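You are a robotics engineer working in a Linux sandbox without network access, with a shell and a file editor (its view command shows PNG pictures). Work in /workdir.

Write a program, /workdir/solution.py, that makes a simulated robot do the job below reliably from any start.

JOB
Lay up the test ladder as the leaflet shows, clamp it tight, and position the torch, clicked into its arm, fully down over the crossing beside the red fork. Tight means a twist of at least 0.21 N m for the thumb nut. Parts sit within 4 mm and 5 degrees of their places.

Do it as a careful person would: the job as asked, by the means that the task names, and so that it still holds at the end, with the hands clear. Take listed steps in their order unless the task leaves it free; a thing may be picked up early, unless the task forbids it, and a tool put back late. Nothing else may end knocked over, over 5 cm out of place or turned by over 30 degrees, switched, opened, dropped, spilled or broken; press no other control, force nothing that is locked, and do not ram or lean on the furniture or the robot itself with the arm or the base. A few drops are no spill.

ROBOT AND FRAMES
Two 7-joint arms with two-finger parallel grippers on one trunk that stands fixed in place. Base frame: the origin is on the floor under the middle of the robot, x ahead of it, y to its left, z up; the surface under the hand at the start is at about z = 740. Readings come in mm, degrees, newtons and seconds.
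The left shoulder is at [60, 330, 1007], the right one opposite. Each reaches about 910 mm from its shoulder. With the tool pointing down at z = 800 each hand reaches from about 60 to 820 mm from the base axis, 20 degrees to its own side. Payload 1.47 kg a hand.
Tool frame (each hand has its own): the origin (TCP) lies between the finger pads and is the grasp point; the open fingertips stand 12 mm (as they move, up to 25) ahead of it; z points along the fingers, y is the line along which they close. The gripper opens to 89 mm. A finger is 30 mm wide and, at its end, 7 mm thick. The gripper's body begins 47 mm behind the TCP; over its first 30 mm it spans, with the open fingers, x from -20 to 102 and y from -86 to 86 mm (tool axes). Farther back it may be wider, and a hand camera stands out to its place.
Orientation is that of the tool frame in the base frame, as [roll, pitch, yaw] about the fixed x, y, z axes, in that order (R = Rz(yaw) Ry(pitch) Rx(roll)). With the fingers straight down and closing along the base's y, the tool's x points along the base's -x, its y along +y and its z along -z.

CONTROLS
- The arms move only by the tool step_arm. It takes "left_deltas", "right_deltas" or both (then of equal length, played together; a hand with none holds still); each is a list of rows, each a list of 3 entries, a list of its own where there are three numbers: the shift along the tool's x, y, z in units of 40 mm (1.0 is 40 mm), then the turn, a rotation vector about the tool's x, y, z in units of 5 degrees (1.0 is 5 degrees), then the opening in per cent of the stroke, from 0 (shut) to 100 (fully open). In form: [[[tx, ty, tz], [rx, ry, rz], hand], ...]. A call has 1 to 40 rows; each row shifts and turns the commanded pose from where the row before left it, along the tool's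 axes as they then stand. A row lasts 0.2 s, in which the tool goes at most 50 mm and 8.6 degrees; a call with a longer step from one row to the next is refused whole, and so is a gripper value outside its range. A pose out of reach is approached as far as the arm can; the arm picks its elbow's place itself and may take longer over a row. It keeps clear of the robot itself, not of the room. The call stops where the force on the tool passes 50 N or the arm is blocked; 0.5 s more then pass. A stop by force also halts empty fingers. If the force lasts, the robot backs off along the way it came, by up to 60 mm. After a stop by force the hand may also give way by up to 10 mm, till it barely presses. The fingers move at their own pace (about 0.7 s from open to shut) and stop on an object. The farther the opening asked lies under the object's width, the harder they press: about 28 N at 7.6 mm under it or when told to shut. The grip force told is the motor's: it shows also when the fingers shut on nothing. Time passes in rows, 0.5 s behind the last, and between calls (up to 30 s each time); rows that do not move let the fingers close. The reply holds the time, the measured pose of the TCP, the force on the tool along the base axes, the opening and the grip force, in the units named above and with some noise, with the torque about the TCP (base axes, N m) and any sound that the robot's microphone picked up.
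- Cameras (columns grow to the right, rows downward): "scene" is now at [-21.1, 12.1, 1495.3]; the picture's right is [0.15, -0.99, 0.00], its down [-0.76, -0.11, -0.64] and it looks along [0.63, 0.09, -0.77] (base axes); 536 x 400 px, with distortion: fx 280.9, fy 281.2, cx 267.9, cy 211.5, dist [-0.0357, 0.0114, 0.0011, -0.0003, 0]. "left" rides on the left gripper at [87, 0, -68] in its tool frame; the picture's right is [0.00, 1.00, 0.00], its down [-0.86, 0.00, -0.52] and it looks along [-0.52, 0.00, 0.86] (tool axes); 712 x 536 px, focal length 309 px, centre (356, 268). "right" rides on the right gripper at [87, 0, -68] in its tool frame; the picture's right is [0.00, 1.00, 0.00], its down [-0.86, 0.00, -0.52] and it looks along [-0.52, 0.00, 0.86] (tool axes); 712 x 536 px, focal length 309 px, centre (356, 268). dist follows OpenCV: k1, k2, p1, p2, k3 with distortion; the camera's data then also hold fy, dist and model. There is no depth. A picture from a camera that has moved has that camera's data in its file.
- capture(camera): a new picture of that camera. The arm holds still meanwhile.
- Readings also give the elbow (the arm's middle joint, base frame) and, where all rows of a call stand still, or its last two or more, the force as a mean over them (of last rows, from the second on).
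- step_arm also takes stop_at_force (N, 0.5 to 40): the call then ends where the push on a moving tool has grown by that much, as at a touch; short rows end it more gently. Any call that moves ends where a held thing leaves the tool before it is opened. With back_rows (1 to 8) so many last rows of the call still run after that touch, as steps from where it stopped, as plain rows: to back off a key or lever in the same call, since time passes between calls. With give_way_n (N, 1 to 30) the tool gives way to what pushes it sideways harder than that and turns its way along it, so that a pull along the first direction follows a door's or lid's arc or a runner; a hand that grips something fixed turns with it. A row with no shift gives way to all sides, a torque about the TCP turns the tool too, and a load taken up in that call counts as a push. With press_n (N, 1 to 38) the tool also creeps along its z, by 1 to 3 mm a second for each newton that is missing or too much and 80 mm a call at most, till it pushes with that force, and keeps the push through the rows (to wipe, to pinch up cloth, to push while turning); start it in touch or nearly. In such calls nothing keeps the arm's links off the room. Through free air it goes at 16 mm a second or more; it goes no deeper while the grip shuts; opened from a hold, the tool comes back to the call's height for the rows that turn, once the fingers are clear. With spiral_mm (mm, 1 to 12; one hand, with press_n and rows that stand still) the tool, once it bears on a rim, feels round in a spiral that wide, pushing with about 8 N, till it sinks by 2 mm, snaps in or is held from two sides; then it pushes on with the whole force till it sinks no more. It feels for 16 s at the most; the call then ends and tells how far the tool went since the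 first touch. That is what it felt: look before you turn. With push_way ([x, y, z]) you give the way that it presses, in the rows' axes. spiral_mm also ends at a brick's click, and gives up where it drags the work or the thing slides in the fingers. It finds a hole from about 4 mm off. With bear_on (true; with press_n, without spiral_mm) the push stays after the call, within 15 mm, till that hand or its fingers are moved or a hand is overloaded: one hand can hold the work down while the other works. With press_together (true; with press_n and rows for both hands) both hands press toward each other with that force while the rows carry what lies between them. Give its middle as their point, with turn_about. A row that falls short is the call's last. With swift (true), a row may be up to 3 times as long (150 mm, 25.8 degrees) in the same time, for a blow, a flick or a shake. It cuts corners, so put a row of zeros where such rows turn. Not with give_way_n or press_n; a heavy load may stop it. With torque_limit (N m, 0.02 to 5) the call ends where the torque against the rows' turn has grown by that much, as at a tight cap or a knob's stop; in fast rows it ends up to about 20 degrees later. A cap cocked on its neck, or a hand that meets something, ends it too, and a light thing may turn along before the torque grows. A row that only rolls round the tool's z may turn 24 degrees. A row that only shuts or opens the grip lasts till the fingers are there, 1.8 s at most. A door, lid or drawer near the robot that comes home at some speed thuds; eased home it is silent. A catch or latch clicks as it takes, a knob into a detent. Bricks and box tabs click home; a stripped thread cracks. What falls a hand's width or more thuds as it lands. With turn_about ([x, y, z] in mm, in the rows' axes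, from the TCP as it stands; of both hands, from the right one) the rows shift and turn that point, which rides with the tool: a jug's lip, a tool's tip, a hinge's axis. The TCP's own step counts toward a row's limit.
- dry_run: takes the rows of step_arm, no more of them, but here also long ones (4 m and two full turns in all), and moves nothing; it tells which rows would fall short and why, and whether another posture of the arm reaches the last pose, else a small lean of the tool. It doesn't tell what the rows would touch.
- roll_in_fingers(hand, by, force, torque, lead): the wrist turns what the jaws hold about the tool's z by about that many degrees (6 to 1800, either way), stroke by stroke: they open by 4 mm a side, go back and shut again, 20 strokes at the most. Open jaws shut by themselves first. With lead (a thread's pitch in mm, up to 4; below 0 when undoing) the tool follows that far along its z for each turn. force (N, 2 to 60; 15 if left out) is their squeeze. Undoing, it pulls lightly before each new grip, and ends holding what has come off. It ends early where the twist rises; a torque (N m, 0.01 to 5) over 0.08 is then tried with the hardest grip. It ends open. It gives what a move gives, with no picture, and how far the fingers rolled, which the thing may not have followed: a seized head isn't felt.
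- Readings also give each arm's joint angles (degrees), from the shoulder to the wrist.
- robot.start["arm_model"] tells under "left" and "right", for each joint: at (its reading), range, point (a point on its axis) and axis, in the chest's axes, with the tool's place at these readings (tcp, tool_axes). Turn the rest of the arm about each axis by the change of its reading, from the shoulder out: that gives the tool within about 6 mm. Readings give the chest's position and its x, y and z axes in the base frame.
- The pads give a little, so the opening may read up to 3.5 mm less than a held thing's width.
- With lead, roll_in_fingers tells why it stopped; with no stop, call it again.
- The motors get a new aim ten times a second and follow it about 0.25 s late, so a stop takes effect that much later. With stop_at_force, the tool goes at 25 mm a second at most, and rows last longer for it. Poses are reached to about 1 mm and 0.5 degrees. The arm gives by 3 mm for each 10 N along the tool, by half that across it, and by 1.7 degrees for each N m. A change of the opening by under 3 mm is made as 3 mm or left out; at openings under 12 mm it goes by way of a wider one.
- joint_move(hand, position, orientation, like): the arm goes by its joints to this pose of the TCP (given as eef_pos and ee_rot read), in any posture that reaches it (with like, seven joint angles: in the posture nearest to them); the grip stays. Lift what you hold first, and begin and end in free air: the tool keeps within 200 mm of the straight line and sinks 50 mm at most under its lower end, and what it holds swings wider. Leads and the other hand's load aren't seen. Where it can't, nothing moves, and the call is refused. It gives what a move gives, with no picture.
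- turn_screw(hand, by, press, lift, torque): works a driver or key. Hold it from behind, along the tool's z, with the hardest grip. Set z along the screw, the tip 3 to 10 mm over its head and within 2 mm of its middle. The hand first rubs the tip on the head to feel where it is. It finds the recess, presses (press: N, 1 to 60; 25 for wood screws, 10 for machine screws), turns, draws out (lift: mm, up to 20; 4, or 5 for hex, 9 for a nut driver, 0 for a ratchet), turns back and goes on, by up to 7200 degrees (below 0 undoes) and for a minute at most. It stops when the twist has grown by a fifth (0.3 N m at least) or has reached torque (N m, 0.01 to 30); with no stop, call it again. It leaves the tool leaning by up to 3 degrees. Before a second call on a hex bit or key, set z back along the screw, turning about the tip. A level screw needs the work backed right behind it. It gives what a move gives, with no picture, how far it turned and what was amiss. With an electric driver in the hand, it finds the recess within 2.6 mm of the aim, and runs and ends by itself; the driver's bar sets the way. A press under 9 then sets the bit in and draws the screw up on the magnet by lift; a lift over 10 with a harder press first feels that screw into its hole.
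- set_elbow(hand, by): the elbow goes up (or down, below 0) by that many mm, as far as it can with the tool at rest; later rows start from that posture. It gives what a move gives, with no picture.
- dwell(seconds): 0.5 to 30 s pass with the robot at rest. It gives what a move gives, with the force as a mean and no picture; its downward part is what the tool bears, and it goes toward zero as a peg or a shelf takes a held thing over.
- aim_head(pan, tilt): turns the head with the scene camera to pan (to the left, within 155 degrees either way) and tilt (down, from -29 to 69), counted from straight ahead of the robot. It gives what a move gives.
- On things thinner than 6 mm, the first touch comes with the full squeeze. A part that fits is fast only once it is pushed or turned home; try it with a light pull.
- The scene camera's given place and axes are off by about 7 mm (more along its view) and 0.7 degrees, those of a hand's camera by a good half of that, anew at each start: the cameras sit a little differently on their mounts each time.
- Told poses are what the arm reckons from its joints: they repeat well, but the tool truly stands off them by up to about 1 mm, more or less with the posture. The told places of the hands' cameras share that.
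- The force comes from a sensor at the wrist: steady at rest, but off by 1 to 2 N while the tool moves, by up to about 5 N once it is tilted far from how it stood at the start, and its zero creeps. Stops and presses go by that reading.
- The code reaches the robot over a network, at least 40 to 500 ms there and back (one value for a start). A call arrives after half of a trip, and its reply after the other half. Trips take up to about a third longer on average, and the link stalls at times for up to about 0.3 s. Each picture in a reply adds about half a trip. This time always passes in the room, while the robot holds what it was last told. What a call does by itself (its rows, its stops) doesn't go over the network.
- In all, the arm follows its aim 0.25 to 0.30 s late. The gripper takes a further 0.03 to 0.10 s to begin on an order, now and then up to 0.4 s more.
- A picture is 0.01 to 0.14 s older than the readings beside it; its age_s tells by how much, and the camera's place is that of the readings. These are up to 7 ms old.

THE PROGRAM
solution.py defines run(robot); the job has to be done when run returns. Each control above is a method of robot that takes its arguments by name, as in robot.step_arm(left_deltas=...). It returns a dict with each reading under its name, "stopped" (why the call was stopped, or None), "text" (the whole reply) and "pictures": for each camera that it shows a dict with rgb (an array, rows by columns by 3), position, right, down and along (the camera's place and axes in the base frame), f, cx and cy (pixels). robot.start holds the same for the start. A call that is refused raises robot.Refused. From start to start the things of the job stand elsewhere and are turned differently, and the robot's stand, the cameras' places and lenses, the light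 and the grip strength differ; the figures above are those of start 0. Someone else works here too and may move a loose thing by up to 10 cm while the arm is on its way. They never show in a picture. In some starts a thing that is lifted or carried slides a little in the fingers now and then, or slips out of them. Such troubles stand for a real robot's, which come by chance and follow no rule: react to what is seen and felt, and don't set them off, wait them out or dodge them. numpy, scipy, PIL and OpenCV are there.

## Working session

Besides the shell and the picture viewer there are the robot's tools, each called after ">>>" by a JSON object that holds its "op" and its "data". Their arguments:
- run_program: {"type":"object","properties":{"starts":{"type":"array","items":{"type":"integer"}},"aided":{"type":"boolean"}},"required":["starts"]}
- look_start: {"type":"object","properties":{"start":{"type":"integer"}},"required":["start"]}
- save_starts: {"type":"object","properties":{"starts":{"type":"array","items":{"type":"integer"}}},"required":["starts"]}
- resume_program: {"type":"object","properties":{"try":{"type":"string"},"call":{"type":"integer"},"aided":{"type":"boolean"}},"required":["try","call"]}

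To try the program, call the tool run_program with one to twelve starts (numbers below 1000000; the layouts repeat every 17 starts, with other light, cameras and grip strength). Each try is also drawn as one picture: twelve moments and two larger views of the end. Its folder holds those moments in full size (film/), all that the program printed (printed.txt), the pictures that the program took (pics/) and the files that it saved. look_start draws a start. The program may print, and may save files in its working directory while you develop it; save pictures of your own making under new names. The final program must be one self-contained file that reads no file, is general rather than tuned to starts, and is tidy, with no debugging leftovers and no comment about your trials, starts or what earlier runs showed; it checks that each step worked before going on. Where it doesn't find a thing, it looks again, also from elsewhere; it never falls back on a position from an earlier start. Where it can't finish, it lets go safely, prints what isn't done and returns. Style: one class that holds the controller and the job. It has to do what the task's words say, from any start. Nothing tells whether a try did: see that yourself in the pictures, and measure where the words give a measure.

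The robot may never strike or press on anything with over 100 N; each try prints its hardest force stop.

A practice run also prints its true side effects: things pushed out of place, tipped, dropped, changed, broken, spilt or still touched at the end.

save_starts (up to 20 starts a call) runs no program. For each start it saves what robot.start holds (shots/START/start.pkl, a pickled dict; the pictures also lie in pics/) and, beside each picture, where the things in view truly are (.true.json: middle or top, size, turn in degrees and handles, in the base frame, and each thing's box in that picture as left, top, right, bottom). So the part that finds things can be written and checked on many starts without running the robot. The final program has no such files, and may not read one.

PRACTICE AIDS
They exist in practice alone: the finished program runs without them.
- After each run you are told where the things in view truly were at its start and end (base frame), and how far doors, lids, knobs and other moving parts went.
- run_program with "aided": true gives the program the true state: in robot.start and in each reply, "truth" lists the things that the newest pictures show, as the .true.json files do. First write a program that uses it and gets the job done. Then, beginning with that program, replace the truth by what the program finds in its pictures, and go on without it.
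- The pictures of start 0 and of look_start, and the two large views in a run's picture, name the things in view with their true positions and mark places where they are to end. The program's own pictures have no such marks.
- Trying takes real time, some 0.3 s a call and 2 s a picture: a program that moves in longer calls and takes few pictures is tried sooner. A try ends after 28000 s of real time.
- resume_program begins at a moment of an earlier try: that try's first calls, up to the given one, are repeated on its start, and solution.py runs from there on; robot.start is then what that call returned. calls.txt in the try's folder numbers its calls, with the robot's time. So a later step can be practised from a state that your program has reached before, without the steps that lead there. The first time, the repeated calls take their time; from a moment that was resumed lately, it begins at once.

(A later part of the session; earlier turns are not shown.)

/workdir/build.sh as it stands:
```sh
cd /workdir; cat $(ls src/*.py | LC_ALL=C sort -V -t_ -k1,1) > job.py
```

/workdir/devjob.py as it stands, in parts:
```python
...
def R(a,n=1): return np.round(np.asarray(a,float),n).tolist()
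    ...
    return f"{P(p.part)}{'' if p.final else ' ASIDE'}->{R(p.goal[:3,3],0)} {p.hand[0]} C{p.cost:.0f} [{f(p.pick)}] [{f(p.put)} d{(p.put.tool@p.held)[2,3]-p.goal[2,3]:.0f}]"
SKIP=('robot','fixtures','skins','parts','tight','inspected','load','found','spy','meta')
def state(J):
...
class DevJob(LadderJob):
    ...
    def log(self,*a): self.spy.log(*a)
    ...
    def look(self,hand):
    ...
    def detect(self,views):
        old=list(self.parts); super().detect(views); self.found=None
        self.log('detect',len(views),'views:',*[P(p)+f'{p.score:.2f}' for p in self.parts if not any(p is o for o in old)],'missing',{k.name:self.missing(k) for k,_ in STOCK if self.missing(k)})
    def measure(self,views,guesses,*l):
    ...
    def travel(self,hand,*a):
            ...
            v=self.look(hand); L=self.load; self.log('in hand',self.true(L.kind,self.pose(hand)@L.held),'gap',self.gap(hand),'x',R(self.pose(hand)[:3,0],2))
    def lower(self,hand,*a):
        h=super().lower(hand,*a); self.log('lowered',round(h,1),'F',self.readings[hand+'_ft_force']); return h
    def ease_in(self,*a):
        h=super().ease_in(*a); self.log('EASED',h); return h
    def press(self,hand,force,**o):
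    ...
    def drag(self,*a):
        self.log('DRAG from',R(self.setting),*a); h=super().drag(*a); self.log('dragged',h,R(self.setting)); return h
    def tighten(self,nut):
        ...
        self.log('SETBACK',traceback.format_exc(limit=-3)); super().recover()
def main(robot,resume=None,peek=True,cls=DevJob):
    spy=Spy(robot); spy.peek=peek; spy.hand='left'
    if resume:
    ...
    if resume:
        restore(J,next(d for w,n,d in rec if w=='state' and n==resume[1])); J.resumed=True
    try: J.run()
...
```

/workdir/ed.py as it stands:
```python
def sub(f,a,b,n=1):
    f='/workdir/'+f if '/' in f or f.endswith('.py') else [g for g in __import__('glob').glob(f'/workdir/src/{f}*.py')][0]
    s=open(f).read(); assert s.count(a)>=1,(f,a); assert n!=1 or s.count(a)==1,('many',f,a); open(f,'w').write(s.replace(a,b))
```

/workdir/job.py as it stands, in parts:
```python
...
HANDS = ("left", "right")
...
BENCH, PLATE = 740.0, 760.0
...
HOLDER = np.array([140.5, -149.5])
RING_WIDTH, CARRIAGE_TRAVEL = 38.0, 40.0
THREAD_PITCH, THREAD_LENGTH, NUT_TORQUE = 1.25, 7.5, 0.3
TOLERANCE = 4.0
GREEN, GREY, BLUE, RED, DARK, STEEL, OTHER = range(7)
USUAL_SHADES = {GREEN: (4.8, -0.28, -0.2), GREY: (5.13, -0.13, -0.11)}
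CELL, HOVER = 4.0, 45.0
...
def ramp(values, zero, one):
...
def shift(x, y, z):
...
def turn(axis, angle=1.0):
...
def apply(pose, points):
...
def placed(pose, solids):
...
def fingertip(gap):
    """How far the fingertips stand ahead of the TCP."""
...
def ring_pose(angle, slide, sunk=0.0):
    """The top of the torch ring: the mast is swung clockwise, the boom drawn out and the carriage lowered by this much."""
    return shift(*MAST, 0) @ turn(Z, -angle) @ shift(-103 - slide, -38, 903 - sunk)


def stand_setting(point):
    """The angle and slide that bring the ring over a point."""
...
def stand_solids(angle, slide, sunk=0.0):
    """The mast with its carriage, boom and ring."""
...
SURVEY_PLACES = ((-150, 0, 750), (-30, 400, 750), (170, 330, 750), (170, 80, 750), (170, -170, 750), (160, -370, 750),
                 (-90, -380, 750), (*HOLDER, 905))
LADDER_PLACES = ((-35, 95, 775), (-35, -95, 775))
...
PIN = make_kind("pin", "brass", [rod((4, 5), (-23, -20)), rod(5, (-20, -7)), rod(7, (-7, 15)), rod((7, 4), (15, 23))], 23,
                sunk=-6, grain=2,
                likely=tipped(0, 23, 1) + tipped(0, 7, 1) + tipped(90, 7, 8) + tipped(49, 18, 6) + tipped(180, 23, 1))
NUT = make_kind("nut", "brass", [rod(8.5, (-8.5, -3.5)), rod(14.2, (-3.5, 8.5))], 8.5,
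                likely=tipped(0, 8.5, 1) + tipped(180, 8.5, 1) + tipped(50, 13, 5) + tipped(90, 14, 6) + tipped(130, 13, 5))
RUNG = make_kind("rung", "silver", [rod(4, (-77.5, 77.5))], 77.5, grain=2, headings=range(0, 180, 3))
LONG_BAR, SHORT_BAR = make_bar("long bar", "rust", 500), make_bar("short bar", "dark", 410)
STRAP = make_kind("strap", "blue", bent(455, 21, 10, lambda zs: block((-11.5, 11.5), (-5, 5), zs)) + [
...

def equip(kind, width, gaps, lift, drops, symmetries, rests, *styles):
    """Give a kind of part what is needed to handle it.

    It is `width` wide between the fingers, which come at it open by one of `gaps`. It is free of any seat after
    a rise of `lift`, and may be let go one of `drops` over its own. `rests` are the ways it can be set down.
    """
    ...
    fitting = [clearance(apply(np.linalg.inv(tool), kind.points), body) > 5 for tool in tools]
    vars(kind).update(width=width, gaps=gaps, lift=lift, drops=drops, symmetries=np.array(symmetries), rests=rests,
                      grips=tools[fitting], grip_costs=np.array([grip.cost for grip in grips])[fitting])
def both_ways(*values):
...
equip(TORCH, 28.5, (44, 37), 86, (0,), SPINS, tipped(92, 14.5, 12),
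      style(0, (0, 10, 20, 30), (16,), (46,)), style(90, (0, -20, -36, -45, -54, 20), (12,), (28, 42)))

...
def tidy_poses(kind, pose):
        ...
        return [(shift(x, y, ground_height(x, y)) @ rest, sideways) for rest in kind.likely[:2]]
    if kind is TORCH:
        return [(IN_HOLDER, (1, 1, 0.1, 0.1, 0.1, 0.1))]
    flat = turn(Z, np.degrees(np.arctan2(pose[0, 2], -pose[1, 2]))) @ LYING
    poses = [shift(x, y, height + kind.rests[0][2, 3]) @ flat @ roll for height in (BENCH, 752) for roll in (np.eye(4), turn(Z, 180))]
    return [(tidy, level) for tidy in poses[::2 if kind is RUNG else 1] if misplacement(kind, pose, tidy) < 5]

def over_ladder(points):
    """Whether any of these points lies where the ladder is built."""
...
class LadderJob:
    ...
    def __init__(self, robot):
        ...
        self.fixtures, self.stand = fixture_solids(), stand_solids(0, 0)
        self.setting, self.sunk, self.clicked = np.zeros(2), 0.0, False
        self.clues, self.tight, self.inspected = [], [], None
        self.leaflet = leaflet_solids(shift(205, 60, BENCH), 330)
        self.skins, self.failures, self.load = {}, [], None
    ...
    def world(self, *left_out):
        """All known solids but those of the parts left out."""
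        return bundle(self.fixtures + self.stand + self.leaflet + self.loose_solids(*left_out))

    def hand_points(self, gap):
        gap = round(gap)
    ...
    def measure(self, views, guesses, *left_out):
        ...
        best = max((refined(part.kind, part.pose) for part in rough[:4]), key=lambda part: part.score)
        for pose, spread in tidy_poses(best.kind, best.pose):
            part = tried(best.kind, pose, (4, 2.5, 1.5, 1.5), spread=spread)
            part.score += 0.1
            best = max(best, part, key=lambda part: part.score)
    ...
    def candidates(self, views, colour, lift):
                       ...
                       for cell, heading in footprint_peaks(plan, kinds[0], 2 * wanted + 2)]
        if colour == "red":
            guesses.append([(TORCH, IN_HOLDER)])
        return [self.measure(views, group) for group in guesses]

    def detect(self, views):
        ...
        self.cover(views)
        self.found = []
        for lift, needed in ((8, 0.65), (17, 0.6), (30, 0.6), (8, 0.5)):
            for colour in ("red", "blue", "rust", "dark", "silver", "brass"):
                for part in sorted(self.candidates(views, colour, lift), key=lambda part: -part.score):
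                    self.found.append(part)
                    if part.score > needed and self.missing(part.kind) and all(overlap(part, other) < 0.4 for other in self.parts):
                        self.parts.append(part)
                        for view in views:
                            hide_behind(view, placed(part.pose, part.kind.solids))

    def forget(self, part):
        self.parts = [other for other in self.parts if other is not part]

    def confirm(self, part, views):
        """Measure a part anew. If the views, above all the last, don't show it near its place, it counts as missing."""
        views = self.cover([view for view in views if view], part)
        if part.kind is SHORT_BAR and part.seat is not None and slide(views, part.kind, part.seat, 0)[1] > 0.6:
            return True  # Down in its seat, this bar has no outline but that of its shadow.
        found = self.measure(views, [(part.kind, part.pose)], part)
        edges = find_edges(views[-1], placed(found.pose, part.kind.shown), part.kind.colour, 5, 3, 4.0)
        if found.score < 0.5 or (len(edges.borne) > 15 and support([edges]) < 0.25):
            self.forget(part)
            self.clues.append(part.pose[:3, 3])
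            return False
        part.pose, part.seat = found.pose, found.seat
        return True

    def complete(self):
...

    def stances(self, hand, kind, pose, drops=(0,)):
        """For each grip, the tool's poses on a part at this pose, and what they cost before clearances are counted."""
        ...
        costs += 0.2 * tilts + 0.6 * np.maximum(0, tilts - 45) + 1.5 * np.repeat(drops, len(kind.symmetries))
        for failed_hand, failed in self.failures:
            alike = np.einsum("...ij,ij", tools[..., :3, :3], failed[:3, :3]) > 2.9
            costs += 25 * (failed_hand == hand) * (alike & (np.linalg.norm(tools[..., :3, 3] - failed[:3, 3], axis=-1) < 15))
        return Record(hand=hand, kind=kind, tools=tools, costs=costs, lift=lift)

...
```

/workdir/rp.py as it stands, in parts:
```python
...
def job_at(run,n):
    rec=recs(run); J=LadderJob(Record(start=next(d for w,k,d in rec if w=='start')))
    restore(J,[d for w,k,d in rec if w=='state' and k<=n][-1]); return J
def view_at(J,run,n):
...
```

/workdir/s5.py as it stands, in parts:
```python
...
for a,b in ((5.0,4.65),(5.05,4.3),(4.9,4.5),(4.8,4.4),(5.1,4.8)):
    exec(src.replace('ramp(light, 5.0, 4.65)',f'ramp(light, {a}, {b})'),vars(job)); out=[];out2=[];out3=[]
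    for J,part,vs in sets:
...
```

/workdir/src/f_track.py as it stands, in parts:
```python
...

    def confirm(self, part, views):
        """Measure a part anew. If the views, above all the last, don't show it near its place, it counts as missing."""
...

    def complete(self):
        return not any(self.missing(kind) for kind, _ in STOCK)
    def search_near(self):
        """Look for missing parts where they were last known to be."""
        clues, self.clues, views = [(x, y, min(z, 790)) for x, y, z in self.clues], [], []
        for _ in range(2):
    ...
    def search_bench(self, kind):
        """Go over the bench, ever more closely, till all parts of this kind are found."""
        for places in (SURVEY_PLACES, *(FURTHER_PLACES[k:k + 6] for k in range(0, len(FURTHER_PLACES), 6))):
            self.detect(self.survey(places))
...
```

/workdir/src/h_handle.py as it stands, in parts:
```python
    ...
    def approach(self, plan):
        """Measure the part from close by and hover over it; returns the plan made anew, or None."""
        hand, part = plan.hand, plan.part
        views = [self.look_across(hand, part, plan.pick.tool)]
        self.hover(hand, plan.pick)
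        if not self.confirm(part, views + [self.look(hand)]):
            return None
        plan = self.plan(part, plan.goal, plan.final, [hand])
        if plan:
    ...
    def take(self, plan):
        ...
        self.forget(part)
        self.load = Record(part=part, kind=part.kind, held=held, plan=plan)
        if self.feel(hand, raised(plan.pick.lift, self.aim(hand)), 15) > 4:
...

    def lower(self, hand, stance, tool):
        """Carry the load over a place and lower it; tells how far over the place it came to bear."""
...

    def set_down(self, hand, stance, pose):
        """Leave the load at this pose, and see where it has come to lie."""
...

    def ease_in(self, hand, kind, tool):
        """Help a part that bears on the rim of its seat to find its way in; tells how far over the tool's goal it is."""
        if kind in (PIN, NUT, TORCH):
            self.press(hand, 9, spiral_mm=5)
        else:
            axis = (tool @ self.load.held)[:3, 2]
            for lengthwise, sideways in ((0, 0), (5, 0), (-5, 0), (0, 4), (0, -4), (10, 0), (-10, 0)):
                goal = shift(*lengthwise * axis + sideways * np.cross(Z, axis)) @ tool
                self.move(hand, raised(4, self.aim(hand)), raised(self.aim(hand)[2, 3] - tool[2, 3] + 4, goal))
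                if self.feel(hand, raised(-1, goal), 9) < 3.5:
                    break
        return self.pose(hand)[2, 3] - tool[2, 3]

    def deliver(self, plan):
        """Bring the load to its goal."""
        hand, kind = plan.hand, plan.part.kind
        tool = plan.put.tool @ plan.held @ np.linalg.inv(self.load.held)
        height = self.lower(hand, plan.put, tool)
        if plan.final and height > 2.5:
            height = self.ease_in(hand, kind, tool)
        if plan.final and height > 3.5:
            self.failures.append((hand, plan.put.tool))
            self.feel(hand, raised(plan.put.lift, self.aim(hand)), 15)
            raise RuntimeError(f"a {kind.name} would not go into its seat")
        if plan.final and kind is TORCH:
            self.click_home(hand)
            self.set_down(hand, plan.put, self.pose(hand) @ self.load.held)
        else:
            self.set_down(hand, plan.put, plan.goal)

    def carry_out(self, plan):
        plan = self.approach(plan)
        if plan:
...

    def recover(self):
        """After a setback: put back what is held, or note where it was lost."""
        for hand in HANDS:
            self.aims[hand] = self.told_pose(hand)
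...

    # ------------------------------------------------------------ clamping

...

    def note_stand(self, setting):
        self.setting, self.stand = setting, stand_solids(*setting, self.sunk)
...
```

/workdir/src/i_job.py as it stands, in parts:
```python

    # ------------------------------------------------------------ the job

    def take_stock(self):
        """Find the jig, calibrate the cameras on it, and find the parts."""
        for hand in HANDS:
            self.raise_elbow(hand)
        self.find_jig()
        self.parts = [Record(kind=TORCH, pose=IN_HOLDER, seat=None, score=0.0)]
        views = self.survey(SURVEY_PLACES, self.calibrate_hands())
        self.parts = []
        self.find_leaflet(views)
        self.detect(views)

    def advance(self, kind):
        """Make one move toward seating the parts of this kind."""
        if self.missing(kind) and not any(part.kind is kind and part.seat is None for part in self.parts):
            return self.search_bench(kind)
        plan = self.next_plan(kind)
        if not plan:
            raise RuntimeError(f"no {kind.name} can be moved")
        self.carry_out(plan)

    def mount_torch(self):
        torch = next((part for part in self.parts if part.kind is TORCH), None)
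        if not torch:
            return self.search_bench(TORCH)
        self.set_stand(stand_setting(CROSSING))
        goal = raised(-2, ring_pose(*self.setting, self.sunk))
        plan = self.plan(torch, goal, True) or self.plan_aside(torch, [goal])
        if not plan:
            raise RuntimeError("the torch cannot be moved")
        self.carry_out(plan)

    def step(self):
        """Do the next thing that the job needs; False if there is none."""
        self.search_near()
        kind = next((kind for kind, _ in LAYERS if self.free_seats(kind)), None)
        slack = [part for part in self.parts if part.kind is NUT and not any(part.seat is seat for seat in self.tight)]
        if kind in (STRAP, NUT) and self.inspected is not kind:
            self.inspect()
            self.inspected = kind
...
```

```bash
cd /workdir; python3 - <<'E'
from ed import sub
sub('b2','ramp(light, 5.0, 4.65)','ramp(light, 4.9, 4.45)')
# ---- tidy poses: torch
sub('a3','''    if kind is TORCH:
        return [(IN_HOLDER, (1, 1, 0.1, 0.1, 0.1, 0.1))]
''','''    if kind is TORCH:
        upright = IN_HOLDER if pose[2, 3] < 850 else shift(*pose[:3, 3])
        return [(upright, (3, 3, 3, 0.1, 0.1, 0.1))] if misplacement(kind, pose, upright) < 20 else []
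''')
sub('a3','''def over_ladder(points):''','''def in_ring(torch):
    return torch.pose[2, 2] > 0.98 and torch.pose[2, 3] > TORCH_UP - CARRIAGE_TRAVEL - 8


def over_ladder(points):''')
sub('a1','RING_WIDTH, CARRIAGE_TRAVEL = 38.0, 40.0','RING_WIDTH, RING_UP, TORCH_UP, CARRIAGE_TRAVEL = 38.0, 903.0, 901.0, 40.0')
sub('a1','shift(-103 - slide, -38, 903 - sunk)','shift(-103 - slide, -38, RING_UP - sunk)')
# ---- measure
sub('f_find','''        for pose, spread in tidy_poses(best.kind, best.pose):
            part = tried(best.kind, pose, (4, 2.5, 1.5, 1.5), spread=spread)
''','''        tidy = [(best.kind, *found) for found in tidy_poses(best.kind, best.pose)]
        if seat_near(kind, pose, TOLERANCE)[0] is not None:
            tidy += [(kind, *found) for found in tidy_poses(kind, pose)]
        for kind, pose, spread in tidy:
            part = tried(kind, pose, (4, 2.5, 1.5, 1.5), spread=spread)
''')
sub('f_find','''        if colour == "red":
            guesses.append([(TORCH, IN_HOLDER)])
''','''        if colour == "red":
            guesses += [[(TORCH, pose)] for pose in (IN_HOLDER, ring_pose(*self.setting, self.sunk))]
        guesses += [[(kind, seat)] for kind in kinds for seat in self.free_seats(kind) if self.begun and lift < 10]
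''')
sub('f_find','''        self.found = []
''','')
sub('f_find','''                    self.found.append(part)
''','')
sub('f_find','''                            hide_behind(view, placed(part.pose, part.kind.solids))
''','''                            hide_behind(view, placed(part.pose, part.kind.solids))
        self.unseen = self.unseen if self.missing(TORCH) else []

    def measure_ring(self, views):
        """Note how the stand is set, by where the views show its ring; False if they don't."""
        believed, self.stand = ring_pose(*self.setting, self.sunk), self.stand[:-1]
        views = self.cover([self.prepare(view) for view in best_views(views, believed[:3, 3] + 5 * Z)])
        for offsets in ([(0, 0, 0)], product((-40, -20, 0, 20, 40), (-40, -20, 0, 20, 40), (0, -25))):
            fits = [fit(views, RING, shift(*offset) @ believed, (10, 6, 3, 2, 1.5), (15, 15, 8, 0.1, 0.1, 0.1))
                    for offset in offsets if len(views) > 1]
            pose, score = max(fits, key=lambda found: found[1], default=(believed, 0))
            if score > 0.5:
                break
        pose = pose if score > 0.5 else believed
        self.note_stand(stand_setting(pose[:3, 3]), RING_UP - pose[2, 3])
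        for view in views:
            self.prepare(view)
        return score > 0.5
''')
s=open('src/f_track.py').read()
a=s.index('    def confirm('); b=s.index('    def complete(')
s=s[:a]+'''    def lose(self, part):
        """Count a part as missing. Its place is a clue for the search, and the torch's stays an obstacle."""
        self.forget(part)
        self.clues.append(part.pose[:3, 3])
        if part.kind is TORCH:
            self.unseen = placed(part.pose, TORCH.solids)

    def confirm(self, part, views):
        """Measure a part anew. It is lost if the views, above all the last, don't show it near its place or in its seat."""
        views = self.cover([view for view in views if view], part)
        if part.kind is SHORT_BAR and part.seat is not None and len(self.free_seats(RUNG)) < 3 \\
                and slide(views, part.kind, part.seat, 0)[1] > 0.6:
            return True  # Under the rungs, this bar has no outline but that of its shadow.
        found = self.measure(views, [(part.kind, part.pose)], part)
        edges = find_edges(views[-1], placed(found.pose, part.kind.shown), part.kind.colour, 5, 3, 4.0)
        unseated = part.seat is not None and found.seat is not part.seat
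        if found.score < 0.5 or unseated or (len(edges.borne) > 15 and support([edges]) < 0.25):
            self.lose(part)
            return False
        part.pose, part.seat = found.pose, found.seat
        return True

'''+s[b:]
s=s.replace('''[(x, y, min(z, 790)) for x, y, z in self.clues], [], []''','''self.clues, [], []''')
s=s.replace('''        for places in (SURVEY_PLACES, *(''','''        for places in (LADDER_PLACES, SURVEY_PLACES, *(''')
open('src/f_track.py','w').write(s)
sub('c_','''        self.clues, self.tight, self.inspected = [], [], None
''','''        self.clues, self.tight, self.inspected, self.begun = [], [], None, False
        self.unseen = placed(IN_HOLDER, TORCH.solids)
''')
sub('c_','''self.leaflet + self.loose_solids(*left_out))

    def hand_points''','''self.leaflet + self.unseen + self.loose_solids(*left_out))

    def hand_points''')
sub('c_','''        self.setting, self.sunk, self.clicked = np.zeros(2), 0.0, False
''','''        self.setting, self.sunk, self.clicked = np.zeros(2), 0.0, False
''')
# ---- taboo
sub('g_','''        for failed_hand, failed in self.failures:
            alike = np.einsum("...ij,ij", tools[..., :3, :3], failed[:3, :3]) > 2.9
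            costs += 25 * (failed_hand == hand) * (alike & (np.linalg.norm(tools[..., :3, 3] - failed[:3, 3], axis=-1) < 15))
        return Record(hand=hand, kind=kind, tools=tools, costs=costs, lift=lift)''','''        failed = sum((np.einsum("...ij,ij", tools[..., :3, :3], tool[:3, :3]) > 2.9)
                     & (np.linalg.norm(tools[..., :3, 3] - tool[:3, 3], axis=-1) < 15)
                     for failed_hand, tool in self.failures if failed_hand == hand)
        return Record(hand=hand, kind=kind, tools=tools, costs=np.where(failed > 2, np.inf, costs + 30 * failed), lift=lift)''')
s=open('src/h_handle.py').read()
s=s.replace('''        hand, part = plan.hand, plan.part
        views = [self.look_across(hand, part, plan.pick.tool)]
        self.hover(hand, plan.pick)
        if not self.confirm(part, views + [self.look(hand)]):
            return None
''','''        hand, part, seat = plan.hand, plan.part, plan.part.seat
        views = [self.look_across(hand, part, plan.pick.tool)]
        self.hover(hand, plan.pick)
        if not self.confirm(part, views + [self.look(hand)]) or part.seat is not seat:
            return None
''')
s=s.replace('''held=held, plan=plan)''','''held=held, plan=plan, returned=False)''')
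a=s.index('    def ease_in('); b=s.index('    def carry_out(')
s=s[:a]+'''    def ease_in(self, hand, kind, tool):
        """Help a part that bears on the rim of its seat to find its way in; tells how far over the tool's goal it is."""
        if kind in (PIN, NUT):
            self.press(hand, 9, spiral_mm=5)
        else:
            axis, force = (X, 5) if kind is TORCH else ((tool @ self.load.held)[:3, 2], 9)
            for lengthwise, sideways in ((0, 0), (4, 0), (-4, 0), (0, 4), (0, -4), (8, 0), (-8, 0), (12, 0), (-12, 0)):
                goal = shift(*lengthwise * axis + sideways * np.cross(Z, axis)) @ tool
                self.move(hand, raised(4, self.aim(hand)), raised(self.aim(hand)[2, 3] - tool[2, 3] + 4, goal))
                if self.feel(hand, raised(-1, goal), force) < 1 + kind.leeway:
                    break
        return self.pose(hand)[2, 3] - tool[2, 3]

    def deliver(self, plan):
        """Bring the load to its goal."""
        hand, kind = plan.hand, plan.part.kind
        tool = plan.put.tool @ plan.held @ np.linalg.inv(self.load.held)
        self.travel(hand, raised(plan.put.lift, tool), plan.put.tool)
        height = self.feel(hand, raised(-1, tool)) - 1
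        if plan.final and height > kind.leeway:
            height = self.ease_in(hand, kind, tool)
        if plan.final and height > kind.leeway + 1:
            self.failures.append((hand, plan.put.tool))
            self.feel(hand, raised(plan.put.lift, self.aim(hand)), 15)
            raise RuntimeError(f"a {kind.name} would not go into its seat")
        if plan.final and kind is TORCH:
            self.click_home(hand)
            self.set_down(hand, plan.put, raised(TORCH_UP - RING_UP, ring_pose(*self.setting, self.sunk)))
        else:
            self.set_down(hand, plan.put, plan.goal)

'''+s[b:]
a=s.index('    def lower('); b=s.index('    def set_down(')
s=s[:a]+s[b:]
a=s.index('    def recover('); b=s.index('    # ------------------------------------------------------------ clamping')
s=s[:a]+'''    def put_back(self):
        """After a setback, take the load back to where it lay, or else straight down; if it is gone, note where."""
        load, hand, pick = self.load, self.load.plan.hand, self.load.plan.pick
        if not self.holds(hand, load.kind.width):
            self.clues.append((*apply(self.pose(hand), load.held[:3, 3])[:2], PLATE))
            self.inspected = None
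            return self.let_go(hand, pick.gap)
        if not load.returned and np.linalg.norm((self.aim(hand) - pick.tool)[:2, 3]) > 5:
            load.returned = True
            self.travel(hand, raised(pick.lift, pick.tool), pick.tool)
        lowest = apply(self.aim(hand) @ load.held, load.kind.points)[:, 2].min()
        self.feel(hand, raised(BENCH - lowest - 1, self.aim(hand)), 7)
        self.set_down(hand, pick, self.pose(hand) @ load.held)

'''+s[b:]
a=s.index('    def note_stand(')
s=s[:a]+'''    def note_stand(self, setting, sunk):
        self.setting, self.sunk = setting, float(np.clip(sunk, 0, CARRIAGE_TRAVEL))
        self.stand = stand_solids(*setting, self.sunk)

    def ring_offset(self, setting):
        """How far the ring is from where this setting would bring it."""
        return np.linalg.norm((ring_pose(*setting) - ring_pose(*self.setting))[:3, 3])

    def drag(self, setting, torch=None):
        """Swing the mast and slide the boom, by the ring or by the torch in it, which is then pressed home."""
        width, height = (TORCH.width, 46) if torch else (RING_WIDTH, -12)
        before, best, points = self.setting, None, self.hand_points(width + 17)
        setting = setting + STAND_LAG * np.clip(2 * (setting - before) / STAND_LAG, -1, 1)
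        count = int(max(abs(setting - before) / (3, 6))) + 2
        rings = np.array([ring_pose(*between, self.sunk) for between in np.linspace(before, setting, count)])
        worlds = []
        for end in (setting, before):
            self.note_stand(end, self.sunk)
            worlds.append(self.world(torch))
        for hand, flip, lean in product(self.hands, (0, 180), both_ways(15, 30)):
            tools = rings @ shift(0, 0, height) @ turn(Y, 180 + lean) @ turn(Z, flip) @ shift(0, 0, 6 - fingertip(width))
            arm = self.posture(hand, np.concatenate([tools, tools @ shift(0, 0, -HOVER)]))
            room = min(min(self.rooms(hand, tool, points, world)) for tool, world in zip(tools[[-1, 0], None], worlds))
            cost = 60 * arm.strain.max() + 0.3 * abs(lean) + 99 * (room < 2 or np.ptp(arm.roll) > 180)
            cost += self.taboo(hand, tools[0])
            if not best or cost < best.cost:
                best = Record(cost=cost, hand=hand, tool=tools[0], tools=tools, gap=width + 17)
        hand = best.hand
        self.hover(hand, best)
        self.grip(hand, best, width)
        stopped = self.play(hand, np.array([*best.tools[1:], best.tools[-1]]))
        self.note_stand(stand_setting((self.pose(hand) @ np.linalg.inv(best.tool) @ rings[0])[:3, 3]), self.sunk)
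        if torch:
            self.click_home(hand)
            torch.pose = raised(TORCH_UP - RING_UP, ring_pose(*self.setting, self.sunk))
        self.let_go(hand, best.gap)
        if torch:
            self.check(hand, torch)
        if stopped:
            raise RuntimeError(f"the stand would not move: {stopped}")

    def set_stand(self, setting):
        """Bring the empty ring to this setting."""
        for _ in range(5):
            place = [ring_pose(*self.setting, self.sunk)[:3, 3]]
            views = self.survey(place)
            if not (self.measure_ring(views) or self.measure_ring(self.survey(place, views))):
                raise RuntimeError("the torch ring was not found")
            if self.ring_offset(setting) < 1.5:
                return
            self.drag(setting)
        raise RuntimeError("the stand could not be set")

    def click_home(self, hand):
        """Press the torch into its ring till it clicks, and the carriage down to its stop."""
        for _ in range(6):
            height = self.pose(hand)[2, 3]
            self.press(hand, 28)
            self.clicked |= "snap" in str(self.readings.get("heard"))
            if self.pose(hand)[2, 3] > height - 0.7:
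                break
        self.note_stand(self.setting, CARRIAGE_TRAVEL)
'''
s=s.replace('''        if not self.confirm(part, views + [self.look(hand)]) or''','''        if not self.confirm(part, views + [self.look(hand)]) or''')
open('src/h_handle.py','w').write(s)
sub('g_','''        failed = sum((np.einsum("...ij,ij", tools[..., :3, :3], tool[:3, :3]) > 2.9)
                     & (np.linalg.norm(tools[..., :3, 3] - tool[:3, 3], axis=-1) < 15)
                     for failed_hand, tool in self.failures if failed_hand == hand)
        return Record(hand=hand, kind=kind, tools=tools, costs=np.where(failed > 2, np.inf, costs + 30 * failed), lift=lift)''','''        return Record(hand=hand, kind=kind, tools=tools, costs=costs + self.taboo(hand, tools), lift=lift)''')
sub('g_','''    def stances(self''','''    def taboo(self, hand, tools):
        """What these tool poses cost for being like ones that have failed."""
        failed = sum((np.einsum("...ij,ij", tools[..., :3, :3], tool[:3, :3]) > 2.9)
                     & (np.linalg.norm(tools[..., :3, 3] - tool[:3, 3], axis=-1) < 15)
                     for failed_hand, tool in self.failures if failed_hand == hand)
        return np.where(failed > 2, np.inf, 30.0 * failed)

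    def stances(self''')
sub('a1','THREAD_PITCH, THREAD_LENGTH','STAND_LAG = np.array([0.2, 1.6])\nTHREAD_PITCH, THREAD_LENGTH')
sub('a3','''def equip(kind, width, gaps, lift, drops, symmetries, rests, *styles):''','''def equip(kind, width, gaps, lift, drops, symmetries, rests, *styles, leeway=2.5):''')
sub('a3','''over its own. `rests` are the ways it can be set down.''','''over its own; it has entered that if it
    bears within `leeway` over its goal. `rests` are the ways it can be set down.''')
sub('a3','symmetries=np.array(symmetries), rests=rests,','symmetries=np.array(symmetries), rests=rests, leeway=leeway,')
sub('a3','''(12,), (28, 42)))''','''(12,), (28, 42)), leeway=12)''')
open('src/i_job.py','w').write('''
    # ------------------------------------------------------------ the job

    def take_stock(self):
        """Find the jig, calibrate the cameras on it, and find the stand and the parts."""
        for hand in HANDS:
            self.raise_elbow(hand)
        self.find_jig()
        views = self.survey(SURVEY_PLACES, self.calibrate_hands())
        self.measure_ring(views)
        self.find_leaflet(views)
        self.detect(views)
        self.begun = True

    def advance(self, kind):
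        """Make one move toward seating the parts of this kind."""
        if self.missing(kind) and not any(part.kind is kind and part.seat is None for part in self.parts):
            return self.search_bench(kind)
        plan = self.next_plan(kind)
        if not plan:
            raise RuntimeError(f"no {kind.name} can be moved")
        self.carry_out(plan)

    def torch(self):
        return next((part for part in self.parts if part.kind is TORCH), None)

    def torch_is_set(self):
        """Whether the torch was heard to click and is seen fully down over the crossing."""
        torch = self.torch()
        if not (torch and self.clicked):
            return False
        offset = torch.pose[:3, 3] - (*CROSSING[:2], TORCH_UP - CARRIAGE_TRAVEL)
        return np.linalg.norm(offset[:2]) < 2 and offset[2] < 3

    def mount_torch(self):
        """Make one move toward setting the torch."""
        torch, setting = self.torch(), stand_setting(CROSSING)
        if not torch:
            return self.search_bench(TORCH)
        if in_ring(torch):
            self.note_stand(stand_setting(torch.pose[:3, 3]), TORCH_UP - torch.pose[2, 3])
            return self.drag(setting, torch)
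        self.clicked = False
        self.set_stand(setting)
        goal = ring_pose(*self.setting, self.sunk)
        plan = self.plan(torch, goal, True) or self.plan_aside(torch, [goal])
        if not plan:
            raise RuntimeError("the torch cannot be moved")
        self.carry_out(plan)

    def slack_nuts(self):
        return [part for part in self.parts if part.kind is NUT and not any(part.seat is seat for seat in self.tight)]

    def undone(self):
        """What the job still needs, in words."""
        needs = [f"{len(self.free_seats(kind))} x {kind.name} not in place" for kind, _ in LAYERS if self.free_seats(kind)]
        return needs + ["nuts not tight"] * (len(self.tight) < 2) + ["torch not set"] * (not self.torch_is_set())

    def step(self):
        """Do the next thing that the job needs."""
        kind = next((kind for kind, _ in LAYERS if self.free_seats(kind)), None)
        if not self.begun:
            self.take_stock()
        elif self.load:
            self.put_back()
        elif self.clues:
            self.search_near()
        elif kind in (STRAP, NUT) and self.inspected is not kind:
            self.inspect()
            self.inspected = kind
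        elif kind:
            self.advance(kind)
        elif self.slack_nuts():
            self.tighten(self.slack_nuts()[0])
        else:
            self.mount_torch()

    def attempt(self, action, *arguments):
        """Do something; False after a setback."""
        try:
            action(*arguments)
            return True
        except (RuntimeError, self.robot.Refused) as trouble:
            print("Setback:", trouble)
            self.aims = {hand: self.told_pose(hand) for hand in HANDS}
            return False

    def run(self):
        steps, setbacks = MOST_STEPS, MOST_SETBACKS
        while self.undone() and steps and setbacks:
            steps, setbacks = steps - 1, setbacks - (not self.attempt(self.step))
        for _ in range(3):
            if self.load:
                self.attempt(self.put_back)
        for hand in HANDS:
            self.attempt(self.park, hand)
        print("Not done: " + "; ".join(self.undone()) if self.undone() else "The job is done.")


def run(robot):
    LadderJob(robot).run()
''')
sub('a1','TOLERANCE = 4.0\n','TOLERANCE = 4.0\nMOST_STEPS, MOST_SETBACKS = 150, 25\n')
E
sh build.sh; python3 - <<'E'
from ed import sub
f='/workdir/devjob.py'
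sub(f,'''    def take_stock(self):
        if not self.resumed: super().take_stock()
''','''    def measure_ring(self,views):
        ok=super().measure_ring(views); self.log('ring',ok,R(self.setting),R(self.sunk),R(ring_pose(*self.setting)[:2,3])); return ok
    def route(self,*a,**k):
        t=time.process_time(); s=super().route(*a,**k); t=time.process_time()-t
        if t>1.5 or not s: self.log('route',a[0],R(a[1][:3,3],0),R(a[2][:3,3],0),f'{t:.1f}s',s and len(s))
        return s
''')
sub(f,"super().detect(views); self.found=None","super().detect(views)")
sub(f,'''    def lower(self,hand,*a):
        h=super().lower(hand,*a); self.log('lowered',round(h,1),'F',self.readings[hand+'_ft_force']); return h
''','''    def feel(self,hand,goal,*a):
        h=super().feel(hand,goal,*a)
        if h>2.5: self.log('felt short',round(h,1),'at',R(self.pose(hand)[:3,3],0),'F',self.readings[hand+'_ft_force'])
        return h
''')
sub(f,"self.log('DRAG from',R(self.setting),*a); h=super().drag(*a); self.log('dragged',h,R(self.setting)); return h","self.log('DRAG from',R(self.setting),R(a[0]),len(a)); super().drag(*a); self.log('dragged',R(self.setting))")
sub(f,'''    def recover(self):
        self.log('SETBACK',traceback.format_exc(limit=-3)); super().recover()
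''','''    def attempt(self,action,*a):
        def logged(*a):
            try: action(*a)
            except (RuntimeError,self.robot.Refused) as e:
                self.log('SETBACK',e,'<',*[f.name for f in traceback.extract_tb(e.__traceback__)[::-1][:5]]); raise
        return super().attempt(logged,*a)
''')
sub(f,"J.resumed=True","J.begun=True; J.unseen=[] if not J.missing(TORCH) else J.unseen")
sub(f,"def main(robot,resume=None,peek=True,cls=DevJob):\n","def main(robot,resume=None,peek=True,cls=DevJob,setbacks=12):\n    job.MOST_SETBACKS=setbacks\n")
sub(f,"'found',","")
sub('/workdir/rp.py',"if w=='state' and k<=n][-1]); return J","if w=='state' and k<=n][-1]); J.begun=True; J.unseen=[] if not J.missing(TORCH) else J.unseen; return J")
E
grep STEP runs/024_start5/log.txt | tail -5; cat solution.py; grep -n 'NOT CONF\|confirm rung.*\] sc\|confirm strap.*\] sc\|confirm long.*\] sc' runs/024_start{4,10,12}/log.txt | grep -v 'z\[.*, -\?0.0\] sc' | sed -e 's/ t=.*cpu=[0-9]*//' -e 's/\.0\b//g' -e 's/, /,/g' | cut -c10-170 | head -30
```

```text
[539 t=914 cpu=90] STEP
[552 t=1100 cpu=91] STEP
[567 t=1280 cpu=92] STEP
[620 t=1368 cpu=94] STEP
[681 t=1471 cpu=96] STEP
import sys; sys.path.insert(0,'/workdir')
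import devjob
def run(robot): devjob.main(robot)
start4/log.txt:143:[471] confirm rung[-29,129,791]z[0.96,0.29,-0.06] sc 0.73 moved 18.4 [462,465] true-own [-5.7,1.1,-13.8] tilt 13 yaw 106
start4/log.txt:147:[471] confirm rung[-16,-52,805]z[0.98,-0.05,-0.17] sc 0.60 moved 41.9 [468] true-own [-3,8,-27.6] tilt 0 yaw 84
start4/log.txt:150:[471] confirm strap[-15,-1,787]z[-0,-1,-0.02] sc 0.55 moved 7.9 [468,465] true-own [-1,0.9,1.2] tilt 0 yaw -90
start4/log.txt:166:[486] confirm rung[-18,-46,790]z[0.98,-0.04,-0.22] sc 0.63 moved 20.7 [482,486] true-own [-1.3,2.3,-12.1] tilt 0 yaw 84
start10/log.txt:14:[118] NOT CONFIRMED nut[-30,86,769]z[-0,-0,1] sc 0.51 moved 0.2 [115,118] true-own [-20.5,-82,-1.6] tilt 0 yaw 149
start10/log.txt:190:[502] confirm long bar[29,4,770]z[0,-1,0.05] sc 0.75 moved 16.6 [499,493] true-own [0.2,-4.8,-3.7] tilt 0 yaw -90
start10/log.txt:192:[502] confirm rung[-27,131,780]z[0.97,0.25,0.02] sc 0.66 moved 8.9 [502,496,493] true-own [-7.1,-2.4,-2] tilt 0 yaw 106
start10/log.txt:193:[502] confirm rung[-23,87,786]z[0.98,0.19,-0.05] sc 0.73 moved 11.2 [496,493] true-own [-2,-0.5,-7.4] tilt 0 yaw 101
start10/log.txt:196:[502] confirm rung[-16,-51,805]z[0.99,-0.04,-0.15] sc 0.61 moved 40.5 [499] true-own [-3.9,8.9,-26.2] tilt 0 yaw 84
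start10/log.txt:202:[510] NOT CONFIRMED rung[-16,-51,805]z[0.99,-0.04,-0.15] sc 0.26 moved 21.9 [507,510] true-own [8.6,6,-22.4] tilt 0 yaw 84
start10/log.txt:206:[524] confirm rung[-22,80,790]z[0.98,0.17,0.04] sc 0.69 moved 14.3 [521,524] true-own [-3.8,7.9,-13.1] tilt 0 yaw 101
start12/log.txt:144:[440] NOT CONFIRMED long bar[29,-3,766]z[0,-1,0]S sc 0.45 moved 14.8 [440,433] true-own [-3.8,2.5,4] tilt 0 yaw -89
start12/log.txt:148:[440] NOT CONFIRMED rung[-35,-130,778]z[0.96,-0.28,0]S sc 0.36 moved 23.3 [437] true-own [0.8,3.2,9.7] tilt 0 yaw 74
start12/log.txt:167:[489] confirm rung[-35,128,790]z[0.96,0.28,0.01] sc 0.79 moved 12.8 [479,482] true-own [-0.5,2.2,-12] tilt 0 yaw 106
start12/log.txt:169:[489] NOT CONFIRMED rung[-18,43,779]z[1,0.1,-0]S sc 0.40 moved 35.1 [479,482,489] true-own [34.7,3.9,-2.2] tilt 0 yaw 95
start12/log.txt:172:[489] NOT CONFIRMED rung[-18,-44,778]z[1,-0.1,-0]S sc 0.50 moved 22.1 [489] true-own [4,-2.5,-15.2] tilt 180 yaw -96
start12/log.txt:174:[489] confirm rung[-35,-132,771]z[0.96,-0.27,0.09] sc 0.58 moved 14.2 [486] true-own [0.7,3,6.8] tilt 0 yaw 74
start12/log.txt:175:[489] NOT CONFIRMED strap[-16,-0,787]z[0,-1,0]S sc 0.45 moved 14.3 [489,482] true-own [0.2,0.5,3] tilt 0 yaw -90
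start12/log.txt:179:[515] NOT CONFIRMED rung[-35,128,790]z[0.96,0.28,0.01] sc 0.50 moved 17.3 [512,515] true-own [3.8,2.9,-3.3] tilt 0 yaw 106
start12/log.txt:191:[550] confirm rung[-34,-131,773]z[0.95,-0.3,-0.09] sc 0.67 moved 17.4 [547,550] true-own [-1.3,1.1,5.2] tilt 0 yaw 74
start12/log.txt:229:[617] NOT CONFIRMED rung[-18,44,778]z[1,0.1,-0]S sc 0.36 moved 35.7 [607,610,617] true-own [35.2,3.9,-3] tilt 0 yaw 95
start12/log.txt:230:[617] confirm rung[-25,-40,792]z[0.99,-0.06,0.14] sc 0.58 moved 26.5 [617] true-own [6.8,-2.9,-14.3] tilt 180 yaw -96
start12/log.txt:231:[617] confirm rung[-35,128,790]z[0.96,0.28,0.01] sc 0.78 moved 13 [607,610] true-own [-0.4,2.3,-12.4] tilt 0 yaw 106
start12/log.txt:232:[617] confirm rung[-36,-133,769]z[0.96,-0.28,0.02] sc 0.58 moved 10.4 [614] true-own [-0,3.6,8.8] tilt 0 yaw 74
start12/log.txt:233:[617] NOT CONFIRMED strap[-16,1,787]z[0,-1,0]S sc 0.47 moved 14.5 [617,610] true-own [0.1,0.8,3] tilt 0 yaw -90
start12/log.txt:245:[658] confirm rung[-40,130,782]z[0.96,0.26,-0.03] sc 0.66 moved 12.3 [655,658] true-own [3.8,-0.8,-3.7] tilt 0 yaw 106
start12/log.txt:254:[679] NOT CONFIRMED rung[-35,129,778]z[0.96,0.28,0]S sc 0.49 moved 8.5 [676,679] true-own [-1.8,0.9,1] tilt 0 yaw 107
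start12/log.txt:258:[691] NOT CONFIRMED strap[-16,-1,787]z[-0,-1,-0]S sc 0.25 moved 24 [688,691] true-own [2.5,-0.8,7.9] tilt 39 yaw -87
start12/log.txt:262:[703] confirm strap[-23,1,792]z[0.04,-1,-0.03] sc 0.81 moved 16.9 [700,703] true-own [-0.5,-0.5,0.7] tilt 39 yaw -87
start12/log.txt:308:[793] NOT CONFIRMED rung[-18,44,778]z[1,0.1,0]S sc 0.35 moved 24.6 [782,785,793] true-own [24,2.9,-3] tilt 0 yaw 95Traceback (most recent call last):
  File "<stdin>", line 3, in <module>
  File "/workdir/ed.py", line 3, in sub
    s=open(f).read(); assert s.count(a)>=1,(f,a); assert n!=1 or s.count(a)==1,('many',f,a); open(f,'w').write(s.replace(a,b))
      ~~~~^^^
FileNotFoundError: [Errno 2] No such file or directory: '/workdir//workdir/devjob.py'
```

```bash
cd /workdir; cat ed.py; python3 - <<'E'
from ed import sub
f='./devjob.py'
sub(f,'''    def take_stock(self):
        if not self.resumed: super().take_stock()
''','''    def measure_ring(self,views):
        ok=super().measure_ring(views); self.log('ring',ok,R(self.setting),R(self.sunk),R(ring_pose(*self.setting)[:2,3])); return ok
    def route(self,*a,**k):
        t=time.process_time(); s=super().route(*a,**k); t=time.process_time()-t
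        if t>1.5 or not s: self.log('route',a[0],R(a[1][:3,3],0),R(a[2][:3,3],0),f'{t:.1f}s',s and len(s))
        return s
''')
sub(f,"super().detect(views); self.found=None","super().detect(views)")
sub(f,'''    def lower(self,hand,*a):
        h=super().lower(hand,*a); self.log('lowered',round(h,1),'F',self.readings[hand+'_ft_force']); return h
''','''    def feel(self,hand,goal,*a):
        h=super().feel(hand,goal,*a)
        if h>2.5: self.log('felt short',round(h,1),'at',R(self.pose(hand)[:3,3],0),'F',self.readings[hand+'_ft_force'])
        return h
''')
sub(f,"self.log('DRAG from',R(self.setting),*a); h=super().drag(*a); self.log('dragged',h,R(self.setting)); return h","self.log('DRAG from',R(self.setting),R(a[0]),len(a)); super().drag(*a); self.log('dragged',R(self.setting))")
sub(f,'''    def recover(self):
        self.log('SETBACK',traceback.format_exc(limit=-3)); super().recover()
''','''    def attempt(self,action,*a):
        def logged(*a):
            try: action(*a)
            except (RuntimeError,self.robot.Refused) as e:
                self.log('SETBACK',e,'<',*[f.name for f in traceback.extract_tb(e.__traceback__)[::-1][:5]]); raise
        return super().attempt(logged,*a)
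''')
sub(f,"J.resumed=True","J.begun=True; J.unseen=[] if not J.missing(TORCH) else J.unseen")
sub(f,"def main(robot,resume=None,peek=True,cls=DevJob):\n","def main(robot,resume=None,peek=True,cls=DevJob,setbacks=12):\n    job.MOST_SETBACKS=setbacks\n")
sub(f,"'found',","")
sub('./rp.py',"if w=='state' and k<=n][-1]); return J","if w=='state' and k<=n][-1]); J.begun=True; J.unseen=[] if not J.missing(TORCH) else J.unseen; return J")
E
cat > s7.py <<'E'
from rp import *
for run,n in (('024_start4',471),('024_start4',438),('024_start10',502),('024_start12',440),('024_start12',489),('024_start5',492)):
    J=job_at(run,n-1); ns=[k for w,k,d in recs(run) if w=='view' and k<=n][-4:]; views=[view_at(J,run,k) for k in ns]; out=[]
    print(run,ns,[(v.hand,R(v.pose[:3,3],0)) for v in views])
    for part in [p for p in J.parts if p.seat is not None]:
        vs=best_views(views, part.pose[:3, 3], 6)[::-1] or views
        f=J.measure(J.cover(vs,part),[(part.kind,part.pose)],part)
        ok=J.confirm(part,vs); out.append(f"{part.kind.name[:3]}{len(vs)}:{f.score:.2f}{'' if ok else '!!'}")
    print('   ',*out)
E
python3 s7.py
```

```text
def sub(f,a,b,n=1):
    f='/workdir/'+f if '/' in f or f.endswith('.py') else [g for g in __import__('glob').glob(f'/workdir/src/{f}*.py')][0]
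    s=open(f).read(); assert s.count(a)>=1,(f,a); assert n!=1 or s.count(a)==1,('many',f,a); open(f,'w').write(s.replace(a,b))
024_start4 [462, 465, 468, 471] [('left', [-44.0, 82.0, 1006.0]), ('left', [67.0, 116.0, 980.0]), ('left', [-35.0, -109.0, 1005.0]), ('left', [55.0, -174.0, 970.0])]
    pin3:0.98 pin3:0.91 pin2:0.90 pin2:0.91 lon3:0.97 sho2:0.36 run2:0.83 run3:0.81 run4:0.84 run2:0.77 run1:0.61 run2:0.85 run2:0.85 str2:0.81
024_start4 [429, 432, 435, 438] [('left', [-34.0, 80.0, 1005.0]), ('left', [-129.0, 19.0, 972.0]), ('left', [-48.0, -103.0, 1005.0]), ('left', [-149.0, -134.0, 971.0])]
    pin4:0.96 pin4:0.94 pin3:1.00 pin2:0.91 lon2:0.95 sho3:0.66 run3:0.81 run4:0.84 run3:0.86 run3:0.86 run2:0.84 run3:0.80 run2:0.85
024_start10 [493, 496, 499, 502] [('left', [-44.0, 78.0, 1005.0]), ('left', [72.0, 113.0, 981.0]), ('left', [-31.0, -114.0, 1006.0]), ('left', [-130.0, -177.0, 972.0])]
    pin2:0.96 pin4:0.94 pin2:0.93 pin2:0.85 lon2:0.96 sho3:0.43 run3:0.83 run2:0.81 run3:0.82 run2:0.78 run1:0.61!! run2:0.80 run2:0.85 str2:0.87
024_start12 [430, 433, 437, 440] [('left', [-37.0, 77.0, 1001.0]), ('left', [-129.0, 16.0, 965.0]), ('right', [-36.0, -83.0, 1008.0]), ('right', [-123.0, -19.0, 974.0])]
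    pin3:0.93 pin3:0.93 pin3:0.92 pin3:0.91 lon2:0.91 sho2:0.61 run2:0.91 run3:0.88 run1:0.70 run3:0.81 run3:0.81 run2:0.84 run2:0.84
024_start12 [479, 482, 486, 489] [('left', [-43.0, 79.0, 998.0]), ('left', [70.0, 114.0, 973.0]), ('right', [-37.0, -83.0, 1007.0]), ('right', [-95.0, 6.0, 972.0])]
    pin2:0.97 pin2:0.83 pin1:0.70 pin2:0.88 sho2:0.41 run2:0.88 run2:0.89 run3:0.71 run2:0.80 run2:0.67 run1:0.55 lon2:0.91 run1:0.69 str2:0.74
024_start5 [483, 486, 489, 492] [('left', [-43.0, 83.0, 1004.0]), ('left', [-128.0, 18.0, 970.0]), ('left', [-46.0, -104.0, 1004.0]), ('left', [-149.0, -136.0, 970.0])]
    pin4:0.96 pin4:0.95 pin3:0.98 pin2:0.87 lon3:0.97 sho3:0.63 run4:0.79 run4:0.72 run4:0.74 run2:0.69 run2:0.72 run3:0.74 run2:0.80 str2:0.90
```

```bash
cd /workdir; python3 - <<'E'
from ed import sub
sub('f_track','''            self.confirm(part, best_views(views, part.pose[:3, 3], 6)[::-1] or views)''','''            self.confirm(part, views)''')
E
sh build.sh; cat > solution.py <<'E'
import sys; sys.path.insert(0,'/workdir')
import devjob
from devjob import *
class T(DevJob):
    def click_home(self,hand):
        top=self.pose(hand); self.log('contact',R(top[:3,3]))
        for up,down in ((0,8),(12,8),(30,10)):
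            here=self.pose(hand)
            if up: self.move(hand,raised(up,here))
            self.play(hand,np.array([raised(-down,here)]*2)); self.log('brisk',up,down,R(self.pose(hand)[:3,3]),self.readings[hand+'_ft_force'],self.readings.get('heard'))
            if 'snap' in str(self.readings.get('heard')): self.clicked=True; break
        super().click_home(hand)
def run(robot): devjob.main(robot,('024_start5',567),cls=T)
E
```

```text
(no output)
```

>>> {"op": "resume_program", "data": {"try": "024_start5", "call": 567, "aided": true}}

```text
start 5: the program ran to its end; ended at 1546 s after 133 calls; force stops 0; side effects: none; picture: runs/025_start5/film.png
truly, at the start (base frame, mm): locating pin middle [400.0, 350.0, 763.0], turned -169.0 degrees; locating pin middle [595.0, 346.0, 763.0], turned -165.0 degrees; locating pin middle [614.0, 22.0, 763.0], turned -180.0 degrees; locating pin middle [542.0, 224.0, 763.0], turned -91.0 degrees; long curved bar middle [456.0, 578.0, 756.0], turned -165.0 degrees; short curved bar middle [440.0, 458.0, 759.0], turned 0.0 degrees; ladder rung middle [273.0, -277.0, 756.0], turned -9.0 degrees; ladder rung middle [326.0, -259.0, 756.0], turned 3.0 degrees; ladder rung middle [359.0, -305.0, 756.0], turned 1.0 degrees; ladder rung middle [397.0, -204.0, 753.0], turned 4.0 degrees; ladder rung middle [547.0, -275.0, 744.0], turned -7.0 degrees; ladder rung middle [455.0, -289.0, 756.0], turned -20.0 degrees; ladder rung middle [606.0, -243.0, 744.0], turned 20.0 degrees; clamp strap middle [440.0, 396.0, 757.0], turned 0.0 degrees; thumb nut middle [271.0, 76.0, 748.0], turned 68.0 degrees; thumb nut middle [386.0, 246.0, 768.0], turned -112.0 degrees
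truly, at the end (base frame, mm): locating pin middle [386.0, 230.0, 767.0], turned 141.0 degrees; locating pin middle [445.0, 15.0, 767.0], turned 107.0 degrees; locating pin middle [386.0, 28.0, 767.0], turned 123.0 degrees; locating pin middle [445.0, 245.0, 767.0], turned -6.0 degrees; long curved bar middle [459.0, 129.0, 767.0], turned -90.0 degrees; short curved bar middle [371.0, 130.0, 767.0], turned -90.0 degrees; ladder rung middle [420.0, 42.0, 778.0], turned 79.0 degrees; ladder rung middle [420.0, 217.0, 778.0], turned 101.0 degrees; ladder rung middle [409.0, 0.0, 778.0], turned 74.0 degrees; ladder rung middle [411.0, 260.0, 778.0], turned 106.0 degrees; ladder rung middle [426.0, 86.0, 778.0], turned 84.0 degrees; ladder rung middle [428.0, 130.0, 778.0], turned 90.0 degrees; ladder rung middle [427.0, 173.0, 778.0], turned -85.0 degrees; clamp strap middle [413.0, 131.0, 787.0], turned -90.0 degrees; thumb nut middle [398.0, 293.0, 800.0], turned 77.0 degrees; thumb nut middle [398.0, -33.0, 800.0], turned -177.0 degrees
Setback: the left hand fell short of its goal
Setback: the left hand fell short of its goal
Setback: the left hand fell short of its goal
Setback: the left hand fell short of its goal
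Setback: the left hand was stopped: stopped in row 2 (left hand): the held thing left the tool; the commanded pose is now the measured one
Setback: a grip missed
Setback: a grip missed
Setback: a grip missed
Setback: a grip missed
Setback: a grip missed
Setback: a grip missed
Setback: a grip missed
Not done: torch not set
```

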